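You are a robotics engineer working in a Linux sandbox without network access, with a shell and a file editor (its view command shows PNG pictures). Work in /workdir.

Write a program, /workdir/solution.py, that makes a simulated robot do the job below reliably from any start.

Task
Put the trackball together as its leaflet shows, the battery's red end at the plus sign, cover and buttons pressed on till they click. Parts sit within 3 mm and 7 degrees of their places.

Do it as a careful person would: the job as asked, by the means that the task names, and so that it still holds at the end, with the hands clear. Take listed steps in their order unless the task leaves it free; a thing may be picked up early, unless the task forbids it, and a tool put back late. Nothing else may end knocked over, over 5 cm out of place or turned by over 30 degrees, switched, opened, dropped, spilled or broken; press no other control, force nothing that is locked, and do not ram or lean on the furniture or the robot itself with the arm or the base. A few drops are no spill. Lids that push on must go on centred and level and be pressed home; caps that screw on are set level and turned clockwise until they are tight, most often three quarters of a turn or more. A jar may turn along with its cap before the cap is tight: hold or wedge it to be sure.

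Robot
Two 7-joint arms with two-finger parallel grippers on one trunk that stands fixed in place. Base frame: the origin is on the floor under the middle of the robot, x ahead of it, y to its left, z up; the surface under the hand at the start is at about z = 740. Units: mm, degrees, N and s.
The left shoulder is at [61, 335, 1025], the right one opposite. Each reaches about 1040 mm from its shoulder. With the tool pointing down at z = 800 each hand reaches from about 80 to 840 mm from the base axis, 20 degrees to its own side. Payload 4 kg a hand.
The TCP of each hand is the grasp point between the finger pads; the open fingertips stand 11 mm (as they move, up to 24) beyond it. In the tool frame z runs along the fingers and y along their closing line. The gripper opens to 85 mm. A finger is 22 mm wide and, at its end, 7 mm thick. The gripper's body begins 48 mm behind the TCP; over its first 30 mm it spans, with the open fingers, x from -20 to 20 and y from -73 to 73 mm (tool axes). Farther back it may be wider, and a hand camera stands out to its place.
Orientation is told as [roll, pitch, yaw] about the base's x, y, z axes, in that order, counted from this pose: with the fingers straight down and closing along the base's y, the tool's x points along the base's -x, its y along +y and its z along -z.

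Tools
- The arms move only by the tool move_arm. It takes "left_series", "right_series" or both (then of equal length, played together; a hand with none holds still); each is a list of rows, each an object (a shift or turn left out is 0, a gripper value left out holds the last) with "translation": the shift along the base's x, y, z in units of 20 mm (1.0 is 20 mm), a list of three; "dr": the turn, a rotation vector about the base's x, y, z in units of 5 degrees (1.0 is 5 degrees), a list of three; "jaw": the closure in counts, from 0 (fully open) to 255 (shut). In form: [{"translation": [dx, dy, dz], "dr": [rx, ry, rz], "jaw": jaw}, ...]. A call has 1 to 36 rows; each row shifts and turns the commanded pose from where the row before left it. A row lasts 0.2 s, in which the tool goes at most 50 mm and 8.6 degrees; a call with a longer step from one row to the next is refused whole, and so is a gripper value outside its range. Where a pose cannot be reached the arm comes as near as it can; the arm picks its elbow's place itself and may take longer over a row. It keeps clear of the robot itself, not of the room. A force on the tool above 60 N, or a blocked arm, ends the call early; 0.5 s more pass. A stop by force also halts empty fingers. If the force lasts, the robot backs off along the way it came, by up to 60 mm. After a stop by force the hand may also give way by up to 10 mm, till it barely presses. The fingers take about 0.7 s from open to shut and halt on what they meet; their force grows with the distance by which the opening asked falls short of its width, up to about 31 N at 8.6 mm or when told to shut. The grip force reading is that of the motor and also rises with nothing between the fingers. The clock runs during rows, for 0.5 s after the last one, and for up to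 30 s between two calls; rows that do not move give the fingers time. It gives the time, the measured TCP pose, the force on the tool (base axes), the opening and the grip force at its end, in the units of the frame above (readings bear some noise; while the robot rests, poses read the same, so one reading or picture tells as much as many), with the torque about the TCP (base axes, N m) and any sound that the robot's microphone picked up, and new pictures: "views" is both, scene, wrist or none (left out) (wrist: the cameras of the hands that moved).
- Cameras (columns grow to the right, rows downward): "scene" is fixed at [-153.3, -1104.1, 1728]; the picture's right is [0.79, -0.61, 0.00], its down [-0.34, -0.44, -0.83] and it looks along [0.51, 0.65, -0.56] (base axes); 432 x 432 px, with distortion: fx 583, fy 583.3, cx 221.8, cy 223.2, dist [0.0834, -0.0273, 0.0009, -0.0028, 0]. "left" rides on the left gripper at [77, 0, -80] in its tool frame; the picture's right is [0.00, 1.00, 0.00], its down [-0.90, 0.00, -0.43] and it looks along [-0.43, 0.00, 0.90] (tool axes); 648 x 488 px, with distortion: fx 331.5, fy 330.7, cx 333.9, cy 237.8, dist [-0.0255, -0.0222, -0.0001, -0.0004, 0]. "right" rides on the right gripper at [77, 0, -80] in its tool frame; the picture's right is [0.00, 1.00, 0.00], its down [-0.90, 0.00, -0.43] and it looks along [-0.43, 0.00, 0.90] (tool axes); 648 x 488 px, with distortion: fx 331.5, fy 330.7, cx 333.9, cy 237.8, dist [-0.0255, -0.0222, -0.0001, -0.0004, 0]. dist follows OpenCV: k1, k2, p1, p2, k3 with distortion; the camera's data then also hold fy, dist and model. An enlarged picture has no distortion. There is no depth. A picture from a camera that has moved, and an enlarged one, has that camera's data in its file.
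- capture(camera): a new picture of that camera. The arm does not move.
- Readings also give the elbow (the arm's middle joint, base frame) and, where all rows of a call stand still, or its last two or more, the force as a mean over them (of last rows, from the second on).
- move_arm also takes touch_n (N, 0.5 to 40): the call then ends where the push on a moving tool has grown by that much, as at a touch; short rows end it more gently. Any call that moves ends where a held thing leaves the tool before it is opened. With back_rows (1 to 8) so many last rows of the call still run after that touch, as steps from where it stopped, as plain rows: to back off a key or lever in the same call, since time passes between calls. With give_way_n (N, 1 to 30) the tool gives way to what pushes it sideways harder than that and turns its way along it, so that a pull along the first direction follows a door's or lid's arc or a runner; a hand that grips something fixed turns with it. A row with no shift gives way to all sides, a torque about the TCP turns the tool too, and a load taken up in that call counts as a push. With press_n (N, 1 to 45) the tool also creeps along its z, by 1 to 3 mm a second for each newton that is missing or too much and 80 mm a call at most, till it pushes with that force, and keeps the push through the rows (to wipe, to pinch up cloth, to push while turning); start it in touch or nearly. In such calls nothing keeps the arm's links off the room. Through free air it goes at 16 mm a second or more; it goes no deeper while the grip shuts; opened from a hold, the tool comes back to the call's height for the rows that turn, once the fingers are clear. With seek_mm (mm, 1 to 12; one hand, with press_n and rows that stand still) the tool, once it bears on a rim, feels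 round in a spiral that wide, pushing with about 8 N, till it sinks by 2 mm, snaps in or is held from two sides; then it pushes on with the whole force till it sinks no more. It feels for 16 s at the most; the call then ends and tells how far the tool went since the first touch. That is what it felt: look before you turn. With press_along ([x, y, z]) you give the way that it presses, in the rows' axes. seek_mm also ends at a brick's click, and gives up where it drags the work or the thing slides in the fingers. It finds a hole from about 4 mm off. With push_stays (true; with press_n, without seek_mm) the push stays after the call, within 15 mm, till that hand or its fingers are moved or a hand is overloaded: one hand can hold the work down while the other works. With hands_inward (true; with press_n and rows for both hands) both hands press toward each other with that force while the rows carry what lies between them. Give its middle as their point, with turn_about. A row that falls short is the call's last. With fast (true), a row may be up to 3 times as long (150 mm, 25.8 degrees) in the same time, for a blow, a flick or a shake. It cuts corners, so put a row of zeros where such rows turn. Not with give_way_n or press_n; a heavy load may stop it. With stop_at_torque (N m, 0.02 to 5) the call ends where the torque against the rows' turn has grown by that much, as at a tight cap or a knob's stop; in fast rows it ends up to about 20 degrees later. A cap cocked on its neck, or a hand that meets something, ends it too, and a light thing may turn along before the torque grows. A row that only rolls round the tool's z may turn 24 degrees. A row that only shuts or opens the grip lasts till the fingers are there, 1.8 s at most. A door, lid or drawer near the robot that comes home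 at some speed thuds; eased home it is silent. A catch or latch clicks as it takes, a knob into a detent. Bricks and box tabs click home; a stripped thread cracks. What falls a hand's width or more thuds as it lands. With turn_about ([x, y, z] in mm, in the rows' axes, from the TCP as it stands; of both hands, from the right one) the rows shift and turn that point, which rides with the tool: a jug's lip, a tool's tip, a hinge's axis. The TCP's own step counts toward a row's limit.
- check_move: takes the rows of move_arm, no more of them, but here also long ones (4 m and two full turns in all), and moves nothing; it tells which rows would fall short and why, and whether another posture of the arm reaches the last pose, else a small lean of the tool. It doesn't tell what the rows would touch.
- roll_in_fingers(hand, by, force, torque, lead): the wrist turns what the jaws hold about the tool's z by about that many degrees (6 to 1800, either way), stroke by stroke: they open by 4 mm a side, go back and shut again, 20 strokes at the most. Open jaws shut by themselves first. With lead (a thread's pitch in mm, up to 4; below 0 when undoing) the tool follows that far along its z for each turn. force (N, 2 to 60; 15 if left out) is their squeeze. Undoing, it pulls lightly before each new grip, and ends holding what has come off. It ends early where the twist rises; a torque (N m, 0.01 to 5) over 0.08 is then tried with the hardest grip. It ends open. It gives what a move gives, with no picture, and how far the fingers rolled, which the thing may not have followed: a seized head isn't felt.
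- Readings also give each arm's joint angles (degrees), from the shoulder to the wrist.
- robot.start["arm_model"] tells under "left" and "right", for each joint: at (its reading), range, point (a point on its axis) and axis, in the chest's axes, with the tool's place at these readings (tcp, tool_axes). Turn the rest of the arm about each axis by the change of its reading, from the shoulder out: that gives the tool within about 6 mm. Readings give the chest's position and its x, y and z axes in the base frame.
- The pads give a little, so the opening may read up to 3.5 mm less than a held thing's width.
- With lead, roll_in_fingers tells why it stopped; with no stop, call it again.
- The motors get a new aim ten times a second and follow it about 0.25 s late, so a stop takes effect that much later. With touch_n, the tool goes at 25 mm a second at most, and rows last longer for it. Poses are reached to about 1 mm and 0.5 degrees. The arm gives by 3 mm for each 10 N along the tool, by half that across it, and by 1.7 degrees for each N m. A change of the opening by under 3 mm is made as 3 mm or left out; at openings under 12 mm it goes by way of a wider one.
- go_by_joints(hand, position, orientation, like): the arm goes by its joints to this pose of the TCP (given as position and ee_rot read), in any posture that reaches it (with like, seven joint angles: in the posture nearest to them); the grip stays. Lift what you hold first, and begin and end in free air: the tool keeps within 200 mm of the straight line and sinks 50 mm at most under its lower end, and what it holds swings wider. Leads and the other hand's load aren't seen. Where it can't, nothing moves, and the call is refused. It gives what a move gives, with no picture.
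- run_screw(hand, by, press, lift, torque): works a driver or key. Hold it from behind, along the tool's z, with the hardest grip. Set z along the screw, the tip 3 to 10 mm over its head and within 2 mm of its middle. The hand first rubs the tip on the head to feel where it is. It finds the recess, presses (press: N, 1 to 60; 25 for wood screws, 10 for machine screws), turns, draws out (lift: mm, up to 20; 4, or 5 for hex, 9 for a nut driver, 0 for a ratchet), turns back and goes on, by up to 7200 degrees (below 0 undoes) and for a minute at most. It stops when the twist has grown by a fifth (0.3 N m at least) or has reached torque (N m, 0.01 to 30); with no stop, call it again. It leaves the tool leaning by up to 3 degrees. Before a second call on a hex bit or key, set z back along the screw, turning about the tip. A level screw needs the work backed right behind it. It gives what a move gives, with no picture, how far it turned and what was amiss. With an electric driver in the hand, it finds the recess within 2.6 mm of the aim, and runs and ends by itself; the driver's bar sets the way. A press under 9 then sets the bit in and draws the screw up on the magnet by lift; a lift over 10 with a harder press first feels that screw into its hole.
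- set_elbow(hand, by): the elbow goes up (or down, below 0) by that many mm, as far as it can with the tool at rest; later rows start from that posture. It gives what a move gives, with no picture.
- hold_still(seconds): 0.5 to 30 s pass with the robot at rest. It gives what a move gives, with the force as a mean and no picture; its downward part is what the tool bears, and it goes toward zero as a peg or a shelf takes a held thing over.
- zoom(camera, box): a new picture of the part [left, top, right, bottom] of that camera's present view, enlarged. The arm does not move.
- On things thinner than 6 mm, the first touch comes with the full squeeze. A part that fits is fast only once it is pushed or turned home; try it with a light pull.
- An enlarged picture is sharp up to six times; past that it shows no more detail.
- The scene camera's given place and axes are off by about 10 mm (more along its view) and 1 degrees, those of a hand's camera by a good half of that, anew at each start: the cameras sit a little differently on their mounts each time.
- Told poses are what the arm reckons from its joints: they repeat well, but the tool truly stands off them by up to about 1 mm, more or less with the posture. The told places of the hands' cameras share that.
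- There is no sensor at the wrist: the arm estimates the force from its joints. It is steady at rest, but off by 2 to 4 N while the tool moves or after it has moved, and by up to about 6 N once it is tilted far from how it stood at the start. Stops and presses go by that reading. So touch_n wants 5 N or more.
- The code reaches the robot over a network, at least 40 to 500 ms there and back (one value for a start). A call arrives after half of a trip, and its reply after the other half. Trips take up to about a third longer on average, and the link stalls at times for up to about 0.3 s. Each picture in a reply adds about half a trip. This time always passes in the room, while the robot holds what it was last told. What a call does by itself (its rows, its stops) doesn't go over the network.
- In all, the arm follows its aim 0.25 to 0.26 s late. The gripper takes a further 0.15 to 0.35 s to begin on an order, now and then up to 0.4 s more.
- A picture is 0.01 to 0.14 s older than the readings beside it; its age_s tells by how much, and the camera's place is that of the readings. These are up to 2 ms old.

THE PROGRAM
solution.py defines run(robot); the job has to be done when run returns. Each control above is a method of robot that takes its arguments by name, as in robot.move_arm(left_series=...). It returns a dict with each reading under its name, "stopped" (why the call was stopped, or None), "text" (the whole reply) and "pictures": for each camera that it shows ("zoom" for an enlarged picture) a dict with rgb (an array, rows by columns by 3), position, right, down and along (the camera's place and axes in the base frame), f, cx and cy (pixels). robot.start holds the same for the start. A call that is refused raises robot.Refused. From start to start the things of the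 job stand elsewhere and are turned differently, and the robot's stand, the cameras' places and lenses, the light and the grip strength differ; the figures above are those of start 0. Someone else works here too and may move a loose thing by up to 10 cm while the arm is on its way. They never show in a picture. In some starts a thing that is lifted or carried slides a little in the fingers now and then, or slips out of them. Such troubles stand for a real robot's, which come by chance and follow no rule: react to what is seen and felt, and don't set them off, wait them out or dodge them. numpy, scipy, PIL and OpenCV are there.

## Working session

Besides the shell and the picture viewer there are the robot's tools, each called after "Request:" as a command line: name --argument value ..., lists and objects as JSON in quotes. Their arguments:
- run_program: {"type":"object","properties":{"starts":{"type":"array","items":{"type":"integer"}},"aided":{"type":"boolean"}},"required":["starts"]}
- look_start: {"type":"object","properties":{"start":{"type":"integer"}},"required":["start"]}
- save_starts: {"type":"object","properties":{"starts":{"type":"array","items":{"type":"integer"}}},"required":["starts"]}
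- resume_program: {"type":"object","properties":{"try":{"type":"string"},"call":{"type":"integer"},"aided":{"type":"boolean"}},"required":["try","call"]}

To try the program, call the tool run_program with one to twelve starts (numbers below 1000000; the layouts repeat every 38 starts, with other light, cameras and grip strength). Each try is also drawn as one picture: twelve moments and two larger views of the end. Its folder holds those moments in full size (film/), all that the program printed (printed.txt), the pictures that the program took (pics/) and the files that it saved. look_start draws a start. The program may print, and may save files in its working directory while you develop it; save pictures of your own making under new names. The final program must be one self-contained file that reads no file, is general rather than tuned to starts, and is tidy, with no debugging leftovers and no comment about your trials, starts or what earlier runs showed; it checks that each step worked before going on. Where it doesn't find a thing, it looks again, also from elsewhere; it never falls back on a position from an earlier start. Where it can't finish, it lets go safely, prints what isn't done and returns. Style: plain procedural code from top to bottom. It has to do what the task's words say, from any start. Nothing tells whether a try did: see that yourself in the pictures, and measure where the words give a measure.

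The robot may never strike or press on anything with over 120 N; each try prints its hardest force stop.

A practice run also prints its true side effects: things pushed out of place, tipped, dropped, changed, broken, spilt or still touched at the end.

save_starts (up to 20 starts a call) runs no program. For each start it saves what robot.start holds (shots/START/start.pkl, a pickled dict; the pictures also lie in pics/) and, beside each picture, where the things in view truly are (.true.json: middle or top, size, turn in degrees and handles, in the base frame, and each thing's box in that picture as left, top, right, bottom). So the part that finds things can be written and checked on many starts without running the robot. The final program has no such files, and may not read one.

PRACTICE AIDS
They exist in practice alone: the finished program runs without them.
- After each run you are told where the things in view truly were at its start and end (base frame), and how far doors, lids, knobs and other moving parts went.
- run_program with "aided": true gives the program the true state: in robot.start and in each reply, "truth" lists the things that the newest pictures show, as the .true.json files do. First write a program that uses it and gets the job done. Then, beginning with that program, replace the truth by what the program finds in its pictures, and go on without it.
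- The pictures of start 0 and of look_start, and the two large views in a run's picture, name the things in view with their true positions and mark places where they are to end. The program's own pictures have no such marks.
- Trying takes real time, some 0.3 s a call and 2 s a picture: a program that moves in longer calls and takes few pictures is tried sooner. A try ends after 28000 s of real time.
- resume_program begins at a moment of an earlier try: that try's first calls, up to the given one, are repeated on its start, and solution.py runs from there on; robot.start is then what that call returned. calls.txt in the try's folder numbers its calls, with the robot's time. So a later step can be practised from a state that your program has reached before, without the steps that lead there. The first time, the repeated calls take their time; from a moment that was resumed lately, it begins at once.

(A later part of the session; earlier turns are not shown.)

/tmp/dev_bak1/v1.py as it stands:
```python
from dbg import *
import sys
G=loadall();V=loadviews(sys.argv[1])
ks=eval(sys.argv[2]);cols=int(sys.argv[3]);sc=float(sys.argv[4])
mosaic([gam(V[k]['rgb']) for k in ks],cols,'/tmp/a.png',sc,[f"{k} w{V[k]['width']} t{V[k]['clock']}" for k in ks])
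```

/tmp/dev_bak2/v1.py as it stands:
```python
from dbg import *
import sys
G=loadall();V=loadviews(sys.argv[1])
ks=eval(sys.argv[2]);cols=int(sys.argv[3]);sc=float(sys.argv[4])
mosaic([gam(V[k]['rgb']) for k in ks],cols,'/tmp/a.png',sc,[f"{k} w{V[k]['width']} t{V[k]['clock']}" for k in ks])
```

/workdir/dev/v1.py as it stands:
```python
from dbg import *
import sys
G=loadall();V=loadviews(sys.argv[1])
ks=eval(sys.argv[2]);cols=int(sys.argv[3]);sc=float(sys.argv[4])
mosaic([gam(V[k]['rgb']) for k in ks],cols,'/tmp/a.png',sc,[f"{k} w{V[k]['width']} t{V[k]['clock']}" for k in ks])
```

```bash
cd /workdir/runs && for s in 1 7 19; do echo == $s; grep -E "DROPPED|TRUTH|PLAN|left the|MISS|lowered" 024_start$s/notes.txt | grep -v "lowered (0, 0) .* [0-2]\.[0-9 ]*\] fall" | sed 's/  */ /g' | cut -c1-170; done
```

```text
== 1
 71.5 v14 TRUTH sensor [([636.0, 158.0, 745.0], -83.0, 0)] ['ERR [0.65 1.03 0. ] tilt true 0 est 0.0']
 71.5 v14 PLAN sensor left 24 [96.66 0. 0. ] [-82.61 -0. 0. ] [ 0. 0. 25.45] 1.33 None
 103.2 v17 DROPPED sensor 0.89 at [570.39 -24.39 779.65] rel [-25.82 38.95 39.65] opening 0.00
 103.2 v17 MISS left [ -9.47 -27.36 0.05 0.16 0.07 23.75] [ 52.7 59.7 41.8 64.6 -38.1 68.6 -86. ]
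 140.3 v26 TRUTH sensor [([612.0, -17.0, 751.0], 61.0, 16)] ['ERR [0.66 0.26 0.61] tilt true 16 est 17.5']
 140.3 v26 PLAN sensor right 24 [-120.13 -5.61 -13.99] [97.29 5. -0. ] [-0.52 0. 27.13] 3.13 None
 178.9 v33 lowered (0, 0) [0.37 0.24 9.15] fall 5.00 [-1.8 0.8 1. ]
 181.4 v33 lowered (0, 0.9) [-0.18 0.57 5.65] fall 5.00 [-1.2 -0.6 3.3]
 192.1 v35 PLAN battery left 14 [-110.92 -0. 0. ] [-82.59 -0. 0. ] [-0. 0. 22.19] 3.05 None
 223.9 v38 DROPPED battery 0.22 at [599.54 43.82 790.29] rel [-89.73 76.86 50.29] opening 0.00
 223.9 v38 MISS left [-107.55 -104.48 -3.19 0.12 -0.17 21.79] [ 39.9 54.9 26.2 66.8 -23.9 63.6 -88.4]
 260.3 v47 TRUTH battery [([632.0, 47.0, 750.0], -91.0, 124)] ['ERR [0.17 1.36 1.11] tilt true 124 est 0.0']
 260.3 v47 PLAN battery left 14 [88.65 -0.02 -0. ] [97.43 -0. 0. ] [-0. 0. 22.19] 3.05 None
 309.5 v56 PLAN cup left 52 [-149.8 -0. 0. ] [-82.57 -0. 0. ] [ 0. 0. 24.8] 0.00 None
 331.4 v59 DROPPED cup 0.99 at [561.09 -50.78 779.85] rel [ 0.05 25.98 39.85] opening 0.00
 368.9 v68 TRUTH cup [([565.0, 3.0, 765.0], 14.0, 15)] ['ERR [1.02 0.85 0.08] tilt true 15 est 13.8']
 368.9 v68 PLAN cup left 52 [61.19 6.99 6.78] [ 7.61 -5. -0. ] [ 0.78 0. 24.76] 0.25 None
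 424.0 v77 PLAN cover left 38 [160.21 -0. -0. ] [-82.51 -0. 0. ] [ 0. 0. 33.94] 0.33 None
 445.7 v80 DROPPED cover 0.87 at [489.05 -78.72 780.49] rel [ 18.18 -49.09 40.49] opening 0.00
 445.7 v80 MISS left [ 3.9 18.95 -0.49 -0.3 0.38 15.67] [ 58.7 53.1 30.1 72.1 -26.5 61.6 -108.2]
 483.3 v89 TRUTH cover [([455.0, -87.0, 758.0], 100.0, 22)] ['ERR [ 1.18 0.08 -0.45] tilt true 22 est 22.5']
 483.3 v89 PLAN cover left 38 [100.34 0.1 -22.47] [-82.53 -0. 0. ] [ 0. 0. 37.94] 2.14 None
 575.5 v100 PLAN button right 20 [179.04 -0. 0.01] [-172.43 -0. 0. ] [ 0. 0. 39.34] 4.50 None
 608.7 v103 DROPPED button 0.81 at [563.95 -98.17 787.9 ] rel [47.44 22.62 47.9 ] opening 0.00
 608.7 v103 MISS right [-0.29 0.19 -7.9 0.15 0.11 -0.12] [ 37.4 46.5 22.9 81.2 -19.7 56.1 -2.4]
 642.4 v112 TRUTH button [([570.0, -132.0, 754.0], 81.0, 162), ([554.0, -210.0, 758.0], -92.0, 0)] ['ERR [ 0.48 -0.11 0. ] tilt true 0 est 0.0', 'ERR [-0.26 -0.09 -0.76] 
 642.4 v112 PLAN button right 20 [178.23 -0. 0. ] [-172.5 0. 0. ] [ 0. 0. 39.34] 4.81 None
 681.8 v119 lowered (0, 0) [ 0.04 -0.1 3.98] fall 4.00 [-0.4 1.3 2.8]
 709.1 v123 PLAN button right 52 [-99.75 51.36 -1.14] [180. -21. -0.] [ 8.94 0. 12.06] 23.08 True
 733.4 v126 DROPPED button 0.88 at [ 493.27 -197.1 789.33] rel [135.33 -60.21 49.33] opening 0.00
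 733.4 v126 MISS right [-4.22 -2.54 -4.02 -0.22 4.09 -4.07] [ 28.4 48.1 23.4 86.7 -20.6 66.9 5.6]
 767.6 v135 TRUTH button [([511.0, -180.0, 750.0], 174.0, 90), ([563.0, -99.0, 763.0], -83.0, 0)] ['ERR [ 0. 0.71 -0.25] tilt true 90 est 90.0']
 767.6 v135 PLAN button left 52 [-5.51 -0. -0. ] [180. -0. -0.] [16. -0. 15.8] 14.97 True
 808.6 v139 PLAN button left 52 [ -0.19 -42.12 0.05] [97.26 48. 0. ] [-8.89 -0. 26.5 ] 11.57 None
 870.0 v150 PLAN ball right 44 [90. -0. 0.] [-82.43 -0. 0. ] [-0. 0. 16.14] 0.80 None
 900.4 v152 DROPPED ball 0.20 at [ 618.63 -201.5 808.75] rel [157.14 63.19 68.75] opening 0.00
 900.4 v152 MISS right [-56.95 149.46 -0.75 0.06 0.19 156.28] [ 21.4 48.1 16. 76.2 -13.9 57.7 -61.9]
 934.8 v161 TRUTH ball [([591.0, -1075.0, 762.0], 133.0, 29)] []
 934.8 v161 PLAN ball
1013.0 v180 TRUTH ball [([591.0, -1075.0, 762.0], 133.0, 29)] []
1013.0 v180 PLAN ball
1089.1 v199 TRUTH ball [([591.0, -1075.0, 762.0], 133.0, 29)] []
1089.1 v199 PLAN ball
1164.3 v218 TRUTH ball [([591.0, -1075.0, 762.0], 133.0, 29)] []
1164.3 v218 PLAN ball
== 7
 59.4 v14 TRUTH sensor [([615.0, 74.0, 745.0], 175.0, 0)] ['ERR [0.49 0.64 0. ] tilt true 0 est 0.0']
 59.4 v14 PLAN sensor right 24 [-5.47 0. -0. ] [-178.94 -0. 0. ] [ 0. 0. 25.45] 1.33 None
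 92.3 v17 DROPPED sensor 0.48 at [628.25 6.65 779.63] rel [ 9.04 -41.04 39.63] opening 0.00
 92.3 v17 MISS right [ 10.77 -67.48 0.07 -0.06 -0.27 -87. ] [30.2 61.1 -0.8 50.1 0.6 69. 57.2]
 120.4 v26 TRUTH sensor [([643.0, 44.0, 746.0], 90.0, 174)] ['ERR [-0.52 0.07 -0.7 ] tilt true 174 est 180.0']
 120.4 v26 PLAN sensor
 197.7 v45 TRUTH sensor [([643.0, 44.0, 746.0], 90.0, 174)] ['ERR [-0.67 0.09 -0.7 ] tilt true 174 est 180.0']
 197.7 v45 PLAN sensor
 288.0 v64 TRUTH sensor [([643.0, 44.0, 746.0], 90.0, 174)] ['ERR [-0.61 0.4 -0.7 ] tilt true 174 est 180.0']
 288.0 v64 PLAN sensor
 380.2 v83 TRUTH sensor [([643.0, 44.0, 746.0], 90.0, 174)] ['ERR [-0.67 0.06 -0.7 ] tilt true 174 est 180.0']
 380.2 v83 PLAN sensor
== 19
 55.5 v14 TRUTH sensor [([440.0, -34.0, 745.0], 4.0, 0)] ['ERR [0.24 0.1 0. ] tilt true 0 est 0.0']
 55.5 v14 PLAN sensor left 24 [ 3.88 -0. 0. ] [-99.44 -0. 0. ] [ 0. 0. 25.45] 1.33 None
 86.3 v17 DROPPED sensor 0.94 at [576.57 -21.77 780.19] rel [ 1.72 17.63 40.19] opening 0.00
 86.3 v17 MISS left [ 8.84 0.26 -0.49 -0.03 0.03 15.6 ] [ 52.8 60.9 44.4 63.3 -40.6 70.2 -76. ]
 114.2 v26 TRUTH sensor [([584.0, -23.0, 763.0], -117.0, 24)] ['ERR [-0.57 1.28 -0.28] tilt true 24 est 23.8']
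 114.2 v26 PLAN sensor right 18 [-28.1 12.46 -7.83] [ 90. -10. 0.] [-1.78 -0. 27.8 ] 5.27 True
 169.5 v30 PLAN sensor left 24 [179.79 -0.03 -0.18] [-99.49 -0. 0. ] [ 0. 0. 25.45] 1.33 None
 199.2 v37 lowered (0, 0) [ 0. -0.5 9.75] fall 0.00 [-0.4 0.4 -1.2]
 201.2 v37 lowered (0, 0.9) [ 0.04 1.88 10.55] fall 0.00 [-0.6 0.5 0.9]
 203.0 v37 lowered (0, -0.9) [-0.13 -1.49 10.65] fall 0.00 [ 0.1 -0.4 -0.5]
 207.9 v41 lowered (0, 0) [-0.25 0.86 10.53] fall 0.00 [-1. 0.9 0.1]
 210.5 v41 lowered (0, 0.9) [ 0.17 0.11 -0.27] fall 0.00 [-0.6 0.4 -0.3]
 218.9 v43 PLAN battery left 14 [137.69 0. 0. ] [80.67 -0. 0. ] [ 0. -0. 20.49] 1.00 None
 232.8 v46 DROPPED battery 0.17 at [543.97 132.83 787.27] rel [-144.86 -39.96 47.27] opening 0.00
 232.8 v46 MISS left [ -26.91 -142.57 -0.17 0.04 0.17 -48.32] [26.5 43.7 7.4 88.9 -6.8 47.8 34.5]
 259.1 v55 TRUTH battery [([543.0, 139.0, 747.0], -48.0, 37)] ['ERR [0.19 1.1 0.1 ] tilt true 37 est 0.0']
 259.1 v55 PLAN battery left 14 [131.81 0. 0. ] [80.81 -0. 0. ] [ 0. -0. 20.49] 1.00 None
 296.8 v64 PLAN cup left 52 [-148.56 0. -0. ] [-99.13 -0. 0. ] [ 0. 0. 24.8] 0.00 None
 314.6 v67 DROPPED cup 0.96 at [586.35 -21.49 780.43] rel [ 0.61 26.73 40.43] opening 0.00
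 344.3 v76 TRUTH cup [([567.0, -45.0, 768.0], 150.0, 0)] ['ERR [-0.27 0.73 0.3 ] tilt true 0 est 0.0']
 344.3 v76 PLAN cup left 52 [150.58 -0. 0. ] [-99.2 -0. 0. ] [ 0. 0. 24.8] 0.05 None
 388.6 v85 PLAN cover right 38 [-173.47 0. 0. ] [80.77 -0. 0. ] [ 0. 0. 33.94] 1.68 None
 416.1 v88 DROPPED cover 0.86 at [512.29 -37.96 779.48] rel [ 28.97 -43.32 39.48] opening 0.00
 416.1 v88 MISS right [ 4.89 28.51 0.52 -0.06 -0.18 -12.56] [ 57.8 51.6 46.1 85.6 -40.2 60.5 -89. ]
 445.3 v97 TRUTH cover [([517.0, -90.0, 767.0], -53.0, 84)] ['ERR [-0.05 0.62 0.18] tilt true 84 est 84.9']
 445.3 v97 PLAN cover
 524.2 v116 TRUTH cover [([517.0, -90.0, 767.0], -53.0, 84)] ['ERR [-0.05 0.59 0.07] tilt true 84 est 84.3']
 524.2 v116 PLAN cover left 78 [44.16 49.89 9.17] [ -9.17 -34. -0. ] [ 8.18 -0. 25.46] 14.05 None
 565.0 v116 MISS left [ 8.98 -13.1 -198.45 -0.51 0.97 -0.84] [ 10. 67.1 -57.3 22.7 2.6 117.1 93.4]
 566.0 v116 MISS left [ 5.88 -3.2 -198.95 0.74 0.79 -1.26] [ 10.6 70.1 -71.3 20. 14.3 117.6 90.3]
 567.0 v116 MISS left [ 5.88 -3.3 -199.95 0.7 0.74 -1.19] [ 11. 70.1 -71.2 19.2 14.3 118.2 90.4]
 610.5 v127 PLAN button right 52 [118.46 -0. -0. ] [80.72 -0. 0. ] [ 0. -0. 31.8] 3.00 None
 640.7 v130 DROPPED button 0.76 at [ 573.12 -110.42 779.88] rel [90.65 28.5 39.88] opening 0.00
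 640.7 v130 MISS right [ 0.93 43.78 0.12 0.29 -0.05 -8.71] [ 45.7 52.7 42.6 81. -37.5 61.1 -86.5]
 668.0 v139 TRUTH button [([547.0, -140.0, 758.0], -88.0, 0), ([593.0, -113.0, 750.0], -134.0, 90)] ['ERR [-0.7 -0.26 0. ] tilt true 0 est 0.0', 'ERR [-0.59 -0.17 -0.25] 
 668.0 v139 PLAN button right 20 [-178.47 -0. -0. ] [-9.29 -0. -0. ] [ 0. 0. 39.34] 4.91 None
 703.1 v146 lowered (0, 0) [-0.23 -0.29 5.83] fall 5.50 [-1.4 -1.2 -0.4]
 723.0 v150 PLAN button
 758.7 v156 TRUTH button [([589.0, 25.0, 763.0], 81.0, 0), ([593.0, -113.0, 750.0], -134.0, 90)] ['ERR [-0.48 0.23 -0.25] tilt true 90 est 90.0']
 758.7 v156 PLAN button
 832.2 v175 TRUTH button [([589.0, 25.0, 763.0], 81.0, 0), ([593.0, -113.0, 750.0], -134.0, 90)] ['ERR [-0.48 0.21 -0.25] tilt true 90 est 90.0']
 832.2 v175 PLAN button
 907.1 v194 TRUTH button [([589.0, 25.0, 763.0], 81.0, 0), ([593.0, -113.0, 750.0], -134.0, 90)] ['ERR [-0.61 0.18 -0.25] tilt true 90 est 90.0']
 907.1 v194 PLAN button
 982.2 v213 TRUTH button [([589.0, 25.0, 763.0], 81.0, 0), ([593.0, -113.0, 750.0], -134.0, 90)] ['ERR [-0.47 0.13 -0.25] tilt true 90 est 90.0']
 982.2 v213 PLAN button
```

```bash
cd /workdir/runs && for s in 9; do echo == $s; grep -E "DROPPED|TRUTH|PLAN|left the|MISS|lowered|inspect|closed|  down" 024_start$s/notes.txt | awk '$1<700' | sed 's/  */ /g' | cut -c1-170; done
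```

```text
== 9
 57.5 v14 TRUTH sensor [([599.0, 236.0, 745.0], 111.0, 0)] ['ERR [0.1 1.18 0. ] tilt true 0 est 0.0']
 57.5 v14 PLAN sensor left 24 [110.97 0. 0. ] [-83.08 -0. 0. ] [ 0. 0. 25.45] 1.33 None
 73.9 v16 down [ 0.28 -0.27 0.11 0. -0.06 -0.19]
 75.2 v16 closed 24.10
 83.3 v17 DROPPED sensor 0.89 at [663.13 54.82 779.85] rel [-19.94 22.36 39.85] opening 0.00
 83.3 v17 MISS left [ 6.24 -19.21 -0.15 -0.39 0.03 15.63] [ 38.9 64.9 41.3 50.5 -37.8 75.2 -88.7]
 112.0 v26 TRUTH sensor [([645.0, 120.0, 745.0], -163.0, 0)] ['ERR [0.02 0.15 0. ] tilt true 0 est 0.0']
 112.0 v26 PLAN sensor left 18 [107.58 0. 0. ] [90. -0. 0.] [-3. -0. 27.91] 3.47 True
 144.3 v28 down [ 0.24 -0. 0.19 -0.2 0.07 0.13]
 145.8 v28 closed 17.80
 156.9 v30 PLAN sensor left 24 [-0.23 0.1 -0.26] [-83.21 -0. 0. ] [ 0. 0. 27.15] 2.06 None
 165.5 v32 down [-0.82 0.41 -0.34 -0.03 0.31 0.3 ]
 167.1 v32 closed 24.10
 179.7 v37 lowered (0, 0) [ 0.34 -0.4 5.62] fall 5.00 [-3.3 0.4 2. ]
 188.5 v39 inspect sensor 0.68 [[0.86 1.02]] ERR [0.21 0.46 0.65] tilt true 0 est 0.9
 188.5 v39 PLAN battery left 14 [-119.15 -0. 0. ] [-83.14 -0. 0. ] [-0. 0. 22.19] 3.05 None
 198.2 v41 down [ 0.62 -0.22 0.23 0.08 0.09 0.06]
 199.8 v41 closed 14.00
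 204.9 v42 DROPPED battery 0.32 at [655.26 128.34 791.43] rel [-93.44 24.02 51.43] opening 0.00
 204.9 v42 MISS left [ -55.28 -100.83 -4.33 -0.14 0.26 22.1 ] [ 37. 60.4 44.3 62.3 -40. 71. -71. ]
 232.6 v51 TRUTH battery [([665.0, 143.0, 747.0], -109.0, 6)] ['ERR [-0.02 0.82 0.1 ] tilt true 6 est 0.0']
 232.6 v51 PLAN battery left 14 [71.28 27. 0. ] [96.86 27. 0. ] [ 1.46 -0. 24.46] 8.06 None
 259.4 v53 down [-0.49 -0.26 -0.42 0.22 0.01 0.07]
 261.0 v53 closed 14.00
 270.2 v58 lowered (0, 0) [ 0.02 0.42 -1.78] fall 0.00 [-0.8 0.6 1.3]
 277.9 v60 inspect battery 0.93 [[0.98 0.89]] ERR [-0.3 0.32 0.77] tilt true 0 est 0.8
 277.9 v60 PLAN cup left 52 [-149.41 -0. -0. ] [-83.06 -0. 0. ] [ 0. 0. 24.8] 0.00 None
 289.3 v62 down [-0.83 0.63 -0.18 -0.11 0.28 0.07]
 290.9 v62 closed 51.40
 296.1 v63 DROPPED cup 0.39 at [638.57 100.57 779.39] rel [-68.13 4.04 39.39] opening 0.00
 296.1 v63 MISS left [ 30.29 -65. 0.61 -0.14 -0.35 37.3 ] [ 44.3 64.4 56. 64. -50.4 74.8 -53.5]
 325.4 v72 TRUTH cup [([627.0, 130.0, 748.0], -159.0, 0)] ['ERR [0.14 0.9 0. ] tilt true 0 est 0.0']
 325.4 v72 PLAN cup left 52 [-88.2 0. -0. ] [-83.11 -0. 0. ] [ 0. 0. 24.8] 0.00 None
 356.2 v74 down [ 0.84 -0.15 0.34 0.07 -0.34 -0.27]
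 358.3 v74 closed 51.10
 366.8 v79 lowered (0, 0) [ 0.03 -0.19 0.73] fall 0.00 [-1.1 0.4 0.4]
 376.0 v81 inspect cup 0.80 [[0.92 0.4 ]] ERR [-0.47 0.52 0.36] tilt true 0 est 0.4
 376.0 v81 PLAN cover right 38 [-20.47 0. 0. ] [-83.15 -0. 0. ] [-3. 0. 33.94] 2.20 None
 392.0 v83 down [-0.22 0.37 0.26 -0.02 0.05 0.21]
 394.3 v83 closed 38.10
 401.6 v84 DROPPED cover 0.96 at [597.66 13.19 779.95] rel [ 13.87 -47.05 39.95] opening 0.00
 401.6 v84 MISS right [ 2.55 14.15 0.06 0.22 -0.04 -4.08] [34. 57. 3.2 57.3 -2.8 65.8 69.9]
 430.9 v93 TRUTH cover [([540.0, -37.0, 752.0], -62.0, 180)] ['ERR [-0.3 -0.22 0. ] tilt true 180 est 0.0']
 430.9 v93 PLAN cover left 38 [117.54 -0. -0. ] [-83.13 -0. -0. ] [ 0. 0. 33.94] 0.33 None
 442.5 v95 PLAN cover left 38 [117.69 -1.69 6.08] [-83.13 -0. -0. ] [ 0. 0. 37.94] 0.97 None
 445.7 v97 PLAN cover left 38 [117.58 -0.49 14.15] [-83.13 -0. -0. ] [ 0. 0. 37.94] 1.30 None
 452.1 v99 down [ 0.12 0.89 -0.14 -0.34 0.11 -0.05]
 453.7 v99 closed 36.00
 465.3 v104 lowered (0, 0) [-0.23 0.17 14.14] fall 0.00 [-1.4 0.7 1.6]
 467.3 v104 lowered (0, 0.9) [ 0.77 0.95 13.84] fall 0.00 [-0.9 1. 1.9]
 469.4 v104 lowered (0, -0.9) [ 0.26 -0.8 13.74] fall 0.00 [-0.9 0.3 0.8]
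 475.0 v108 lowered (0, 0) [-0.62 0.63 17.02] fall 0.00 [1.8 0.6 0.9]
 477.1 v108 lowered (0, 0.9) [ 0.57 1.24 16.16] fall 0.00 [0.8 0.7 0.4]
 479.2 v108 lowered (0, -0.9) [ 0.42 -0.96 15.68] fall 0.00 [0.1 0.1 1.2]
 481.2 v108 lowered (-1.6, 0) [-2.01 -0.26 16.18] fall 0.00 [0.1 0.1 1.1]
 483.2 v108 lowered (1.6, 0) [ 2.59 -0.3 14.96] fall 0.00 [-0.6 -0.1 2.2]
 485.5 v108 lowered (0, -1.8) [-0.18 -1.27 15.5 ] fall 0.00 [ 0.6 -0.6 0.6]
 487.5 v108 lowered (0, 1.8) [-0.2 1.93 15.2 ] fall 0.00 [ 0.2 -0.8 2.7]
 489.7 v108 lowered (1.6, 1.2) [ 1.75 1.6 14.68] fall 0.00 [ 0.9 -0.6 1.2]
 491.6 v108 lowered (-1.6, 1.2) [-1.37 0.87 14.98] fall 0.00 [0.2 1.4 1.6]
 493.6 v108 lowered (-1.6, -1.2) [-1.9 -1.5 15.16] fall 0.00 [-1.1 -0.1 2.1]
 495.6 v108 lowered (1.6, -1.2) [ 1.57 -0.84 14.4 ] fall 0.00 [ 0.6 -0.5 2.4]
 497.6 v108 lowered (3.2, 0) [ 3.5 -0.12 14.06] fall 0.00 [0.6 0.3 3. ]
 499.8 v108 lowered (-3.2, 0) [-3.02 0.07 15.05] fall 0.00 [0.4 0.4 1. ]
 502.0 v108 lowered (0, 2.8) [ 0.33 2.64 14.61] fall 0.00 [0.1 0.4 1.1]
 504.0 v108 lowered (0, -2.8) [-0.3 -2.59 14.37] fall 0.00 [ 1. -0.6 1.5]
 512.8 v109 PLAN cover left 38 [-89.84 -0.14 -0.44] [96.98 -0. 0. ] [ 0. 0. 33.94] 0.33 None
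 516.5 v111 PLAN cover left 38 [-89.65 -1.13 6.83] [-83.02 -0. 0. ] [14. 0. 37.94] 2.15 None
 523.1 v113 down [ 0.07 0.32 0.15 -0.26 -0.17 0.33]
 525.0 v113 closed 37.10
 533.9 v118 lowered (0, 0) [0.04 0.8 8.19] fall 0.00 [0. 0.6 1.2]
 535.8 v118 lowered (0, 0.9) [0.4 1.26 7.89] fall 0.00 [-0.2 -0.1 1.6]
 546.2 v120 inspect cover 0.78 [[18.01 1.65]] ERR [ 1.86 -1.49 1.98] tilt true 180 est 1.3
 546.2 v120 PLAN cover left 38 [-82.12 -0.62 -1.18] [-83.09 -0. -0. ] [ 0. 0. 33.94] 0.34 None
 552.9 v122 PLAN cover left 38 [-82.86 -0. 0. ] [-83.09 -0. -0. ] [ 0. 0. 33.94] 0.33 None
 559.2 v124 down [-0.21 0.12 -0.32 -0.05 0.16 0.2 ]
 561.1 v124 closed 38.10
 567.8 v129 lowered (0, 0) [ 1.32 -0.01 9.25] fall 0.00 [-0.5 0.7 1.3]
 569.9 v129 lowered (0, 0.9) [-0.08 0.87 9.05] fall 0.00 [-0.1 0.2 0.6]
 571.9 v129 lowered (0, -0.9) [ 0.02 -0.76 9.25] fall 0.00 [0.6 0.9 0.2]
 576.9 v133 lowered (0, 0) [-0.27 -0.17 9.15] fall 0.00 [-0.5 -0.5 1.2]
 578.9 v133 lowered (0, 0.9) [0.04 0.69 9.05] fall 0.00 [0.5 0.5 0.7]
 580.9 v133 lowered (0, -0.9) [ 0.2 -0.43 9.05] fall 0.00 [-0.3 1.3 1.4]
 583.0 v133 lowered (-1.6, 0) [-1.5 -0.32 8.85] fall 0.00 [-0.3 0.4 1.4]
 585.0 v133 lowered (1.6, 0) [ 1.12 -0.35 8.95] fall 0.00 [0.2 0.9 2.2]
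 587.1 v133 lowered (0, -1.8) [ 0.15 -1.64 8.85] fall 0.00 [-0.7 1.2 1.1]
 589.1 v133 lowered (0, 1.8) [0.28 1.87 8.95] fall 0.00 [-0.8 0.8 1.5]
 591.2 v133 lowered (1.6, 1.2) [1.49 1.08 8.85] fall 0.00 [-0.5 0.8 1.9]
 593.2 v133 lowered (-1.6, 1.2) [-1.34 0.97 8.85] fall 0.00 [-0.7 0.1 1.8]
 595.1 v133 lowered (-1.6, -1.2) [-2.15 -0.65 8.85] fall 0.00 [-0.4 0.6 0.8]
 597.1 v133 lowered (1.6, -1.2) [ 2.95 -0.92 8.95] fall 0.00 [-0.4 0.3 1.8]
 599.1 v133 lowered (3.2, 0) [ 2.36 -0.04 8.75] fall 0.00 [-0.3 -1.1 0.8]
 601.1 v133 lowered (-3.2, 0) [-2.94 0.32 8.85] fall 0.00 [ 0.7 -0.5 2.3]
 603.1 v133 lowered (0, 2.8) [0.19 2.75 8.85] fall 0.00 [0.4 0.9 3. ]
 605.1 v133 lowered (0, -2.8) [-0. -2.77 8.75] fall 0.00 [0.6 1.7 2.2]
 614.6 v134 PLAN cover left 38 [-119.85 0.06 0.06] [-82.87 -0. 0. ] [ 0. 0. 33.94] 0.33 None
 641.5 v142 TRUTH cover ['']
 641.5 v142 PLAN cover left 38 [60.55 -0. -0. ] [-83.16 -0. 0. ] [ 0. 0. 33.94] 0.33 None
 655.8 v144 PLAN cover left 38 [60.06 -1.89 5.94] [-83.16 -0. 0. ] [ 0. 0. 37.94] 0.97 None
 662.1 v146 down [-1.64 -0.03 -1.01 0.05 0.22 -0.07]
 664.4 v146 closed 33.60
 676.2 v151 lowered (0, 0) [-0.01 0.51 8.83] fall 0.00 [0.3 2.2 1.5]
 678.2 v151 lowered (0, 0.9) [0.67 1.13 8.73] fall 0.00 [0.3 0.3 3.5]
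 680.2 v151 lowered (0, -0.9) [-0.34 -1.47 8.84] fall 0.00 [0. 1. 1.5]
 685.1 v155 lowered (0, 0) [-0.28 0.43 9.02] fall 0.00 [0. 0.6 2. ]
 687.1 v155 lowered (0, 0.9) [0.14 0.57 8.72] fall 0.00 [-0.6 0.4 1.9]
 689.0 v155 lowered (0, -0.9) [ 0.29 -0.65 9.02] fall 0.00 [-0.9 1.1 2.2]
 691.2 v155 lowered (-1.6, 0) [-1.88 -0.28 8.82] fall 0.00 [-0.2 -0.4 0.9]
 693.2 v155 lowered (1.6, 0) [1.92 0.25 8.82] fall 0.00 [0.3 0.6 2.2]
 695.1 v155 lowered (0, -1.8) [-0.02 -1.52 8.92] fall 0.00 [-0.1 0.1 2.4]
 697.1 v155 lowered (0, 1.8) [0.12 1.99 8.62] fall 0.00 [0.4 0.1 0.7]
 699.1 v155 lowered (1.6, 1.2) [2.29 0.81 8.82] fall 0.00 [-1. 0.8 1. ]
```

```bash
cd /workdir/runs && grep -B2 -A1 "left the tool" 0[012]*/notes.txt | grep -v "^--" | sed 's/  */ /g' | cut -c1-150; grep -E "grip \[|held \[|held first" 024_start19/notes.txt | sed 's/  */ /g' | cut -c1-140 | head -60
```

```text
021_start0/notes.txt- 98.6 v15 down [-0.45 0.46 -0.26 -0.03 0.24 0.27]
021_start0/notes.txt- 100.1 v15 closed 24.00
021_start0/notes.txt: 105.9 v15 [move_arm] ['stopped in row 19 (right hand): the held thing left the tool; the commanded pose is now the measured one'
021_start0/notes.txt- 105.9 v15 MISS right [ 28.44 -55.41 -0.1 0.02 -0.18 53.22] [24. 61.8 -7.2 48.6 6.7 70. 11.4]
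021_start10/notes.txt- 137.0 v35 down [ 0.17 0.09 0.35 -0.27 -0.17 0.15]
021_start10/notes.txt- 138.9 v35 closed 12.80
021_start10/notes.txt: 140.6 v35 [move_arm] ['stopped in row 4 (left hand): the held thing left the tool; the commanded pose is now the measured one']
021_start10/notes.txt- 140.6 v35 SETBACK battery
021_start5/notes.txt- 78.2 v16 down [-0.12 -0.33 -0.81 -0. -0.2 0.24]
021_start5/notes.txt- 79.8 v16 closed 24.00
021_start5/notes.txt: 84.8 v16 [move_arm] ['stopped in row 13 (left hand): the held thing left the tool; the commanded pose is now the measured one']
021_start5/notes.txt- 84.8 v16 MISS left [ -5.06 -54.34 -0.8 0.26 0.61 38.21] [ 39.1 50.6 42.5 87.1 -38.8 57.4 -29.7]
022_start10/notes.txt- 85.4 v15 down [-0.44 -0.11 -0.85 -0.08 -0.42 0.1 ]
022_start10/notes.txt- 87.1 v15 closed 24.00
022_start10/notes.txt: 91.0 v15 [move_arm] ['stopped in row 7 (left hand): the held thing left the tool; the commanded pose is now the measured one']
022_start10/notes.txt- 91.0 v15 MISS left [ 95.91 -19.27 -0.4 0.45 -0.11 83.67] [ 39.1 48.6 28.6 83.6 -26.4 55. -7.7]
022_start22/notes.txt- 122.5 v23 down [ 0.33 -0.07 0.06 -0.32 -0.19 0.18]
022_start22/notes.txt- 124.1 v23 closed 14.00
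022_start22/notes.txt: 125.9 v23 [move_arm] ['stopped in row 4 (left hand): the held thing left the tool; the commanded pose is now the measured one']
022_start22/notes.txt- 127.2 v23 SETBACK battery
024_start9/notes.txt- 883.6 v191 closed 36.00
024_start9/notes.txt- 883.6 v192 grip [-0.89 0.63 -0. 0. -0.02 -0.06] 0.49 ERR [ 1.83 -1.9 -8.79] tilt true 176 est 5.6
024_start9/notes.txt: 887.5 v192 [move_arm] ['stopped in row 10 (left hand): the held thing left the tool; the commanded pose is now the measured one'
024_start9/notes.txt- 887.5 v192 MISS left [ 2.1 -27.35 0.81 0.03 0.84 -4.39] [ 47. 56.5 42.4 70.2 -37.7 66.1 -105. ]
024_start9/notes.txt-1190.0 v256 closed 38.50
024_start9/notes.txt-1190.0 v257 grip [ 0.01 1.36 0.03 0. -0.02 0.09] 0.49 ERR [-0.25 2.7 -9.56] tilt true 180 est 7.3
024_start9/notes.txt:1195.8 v257 [move_arm] ['stopped in row 19 (left hand): the held thing left the tool; the commanded pose is now the measured one'
024_start9/notes.txt-1195.8 v257 MISS left [ 0.15 -54.85 0.29 2.23 2.64 85.42] [ 33.2 50.7 19.6 73.6 -21.4 57.7 -21. ]
 75.5 v17 grip [ 0.37 0.02 0.02 -0. -0.03 -0.22] 0.93 ERR [-0.23 0.82 -0.11] tilt true 0 est 0.1
 153.2 v29 grip [ 0.05 0.12 -0.02 -0.03 -0.05 0.09] 0.92 ERR [-0.47 0.1 -0.1 ] tilt true 24 est 26.0
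 163.7 v30 held first [-0.14 0.06 0.02 -0. -0.02 -0.01] 0.78
 163.7 v30 held [-0.14 0.06 0.02 -0. -0.02 -0.01] 0.78 ERR [-0.31 0.82 0.17] tilt true 2 est 0.2
 191.4 v33 grip [-0.09 0.07 0.03 -0.02 -0.02 0.24] 0.85 ERR [-0.71 0.62 -0.15] tilt true 0 est 0.3
 195.7 v34 held first [-0. -0.01 -0.24 -0. 0.01 0.04] 0.95
 195.7 v34 held [-0. -0.01 -0.24 -0. 0.01 0.04] 0.95 ERR [-0.07 0.68 0.09] tilt true 0 est 0.4
 197.1 v36 held first [-0.04 -0. -0.26 -0.01 0.02 0.03] 0.95
 197.1 v36 held [-0.04 -0. -0.26 -0.01 0.02 0.03] 0.95 ERR [-0. 0.22 0.01] tilt true 0 est 0.2
 204.2 v38 held first [-0.02 -0.03 -0.17 -0. 0.04 -0.01] 0.92
 204.2 v38 held [-0.02 -0.03 -0.17 -0. 0.04 -0.01] 0.92 ERR [-0.47 0.32 -0.28] tilt true 0 est 0.1
 205.6 v40 held first [-0.08 0.01 -0.15 -0.01 0.06 0.01] 0.93
 205.6 v40 held [-0.08 0.01 -0.15 -0.01 0.06 0.01] 0.93 ERR [-0.22 0.72 0.48] tilt true 1 est 0.4
 228.3 v46 grip [ 0.03 0.01 0.01 0. 0.07 -0.07] 0.72 ERR [-0.4 0.56 0.17] tilt true 1 est 0.1
 281.3 v58 grip [ 0.51 -0.04 0.04 -0. 0.12 0.11] 0.69 ERR [-0.02 0.53 0.24] tilt true 37 est 0.2
 285.8 v59 held first [-0.04 -0.11 0.1 0. 0.04 -0.1 ] 0.82
 285.8 v59 held [-0.04 -0.11 0.1 0. 0.04 -0.1 ] 0.82 ERR [-0.77 0.03 0.06] tilt true 37 est 0.2
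 287.0 v61 held first [ 0.01 -0.09 -0.14 0. -0.01 -0.03] 0.83
 287.0 v61 held [ 0.01 -0.09 -0.14 0. -0.01 -0.03] 0.83 ERR [-0.82 0.28 0.94] tilt true 37 est 0.2
 307.8 v67 grip [ 0.24 0.06 -0.13 0. -0.25 -0. ] 0.77 ERR [-0.3 0.24 0.33] tilt true 0 est 0.1
 370.9 v79 grip [-0.61 0.05 -0.13 -0.01 -0.23 -0.01] 0.82 ERR [-0.76 0.13 0.28] tilt true 0 est 0.1
 376.2 v80 held first [ 0.1 0.03 -0.13 -0.01 -0.05 -0. ] 0.74
 376.2 v80 held [ 0.1 0.03 -0.13 -0.01 -0.05 -0. ] 0.74 ERR [-0.64 0.33 0.33] tilt true 1 est 0.4
 377.4 v82 held first [ 0.11 0.02 -0.12 -0.01 -0.05 -0. ] 0.73
 377.4 v82 held [ 0.11 0.02 -0.12 -0.01 -0.05 -0. ] 0.73 ERR [-0.5 0.69 0.65] tilt true 0 est 0.2
 408.7 v88 grip [-0.01 0.23 -0.19 0. -0.2 -0.05] 0.89 ERR [-0.44 0.41 -0.32] tilt true 0 est 0.2
 575.7 v119 grip [ 0.92 -0.22 1.06 0.08 0.05 -0.05] 0.39 ERR [-0.96 -0.37 -5.11] tilt true 85 est 84.6
 582.1 v120 held first [ 4.31 0.01 -2.09 -0.01 -0.1 0.07] 0.92
 582.1 v120 held [ 4.01 0.01 -1.74 -0.04 -0.62 0.09] 0.90 ERR [ 1.12 -0.08 -0.13] tilt true 1 est 0.5
 583.4 v122 held first [ 0.06 0.06 0.03 0.03 -0.01 -0.02] 0.93
 583.4 v122 held [ 0.06 0.06 0.03 0.03 -0.01 -0.02] 0.93 ERR [ 0.63 0.42 -1.08] tilt true 1 est 0.1
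 634.2 v130 grip [-0.06 0.18 -0.06 -0.03 -0.05 0.21] 0.97 ERR [-0.98 0.18 0.08] tilt true 2 est 0.3
 693.1 v142 grip [ 0.41 0.34 -0.05 0.01 -0.13 0.22] 0.81 ERR [-0.63 0.13 -0.22] tilt true 2 est 0.2
 699.8 v143 held first [ 0.14 0.05 -0.69 -0. -0.05 -0.04] 0.88
 699.8 v143 held [ 0.14 0.05 -0.69 -0. -0.05 -0.04] 0.88 ERR [-0.84 0.32 0.34] tilt true 2 est 0.3
 701.3 v145 held first [ 0.12 0.09 -0.09 -0. -0.04 -0.07] 0.87
 701.3 v145 held [ 0.12 0.09 -0.09 -0. -0.04 -0.07] 0.87 ERR [-0.78 0.78 1.22] tilt true 2 est 0.3
```

```bash
cd /workdir/dev && python3 v1.py 024_start9 "[84,85,86,93,94,96]" 3 0.8 && cp /tmp/a.png /tmp/b.png && python3 v1.py 024_start19 "[88,89,90,130,131,132]" 3 0.8
```

```text
(no output)
```

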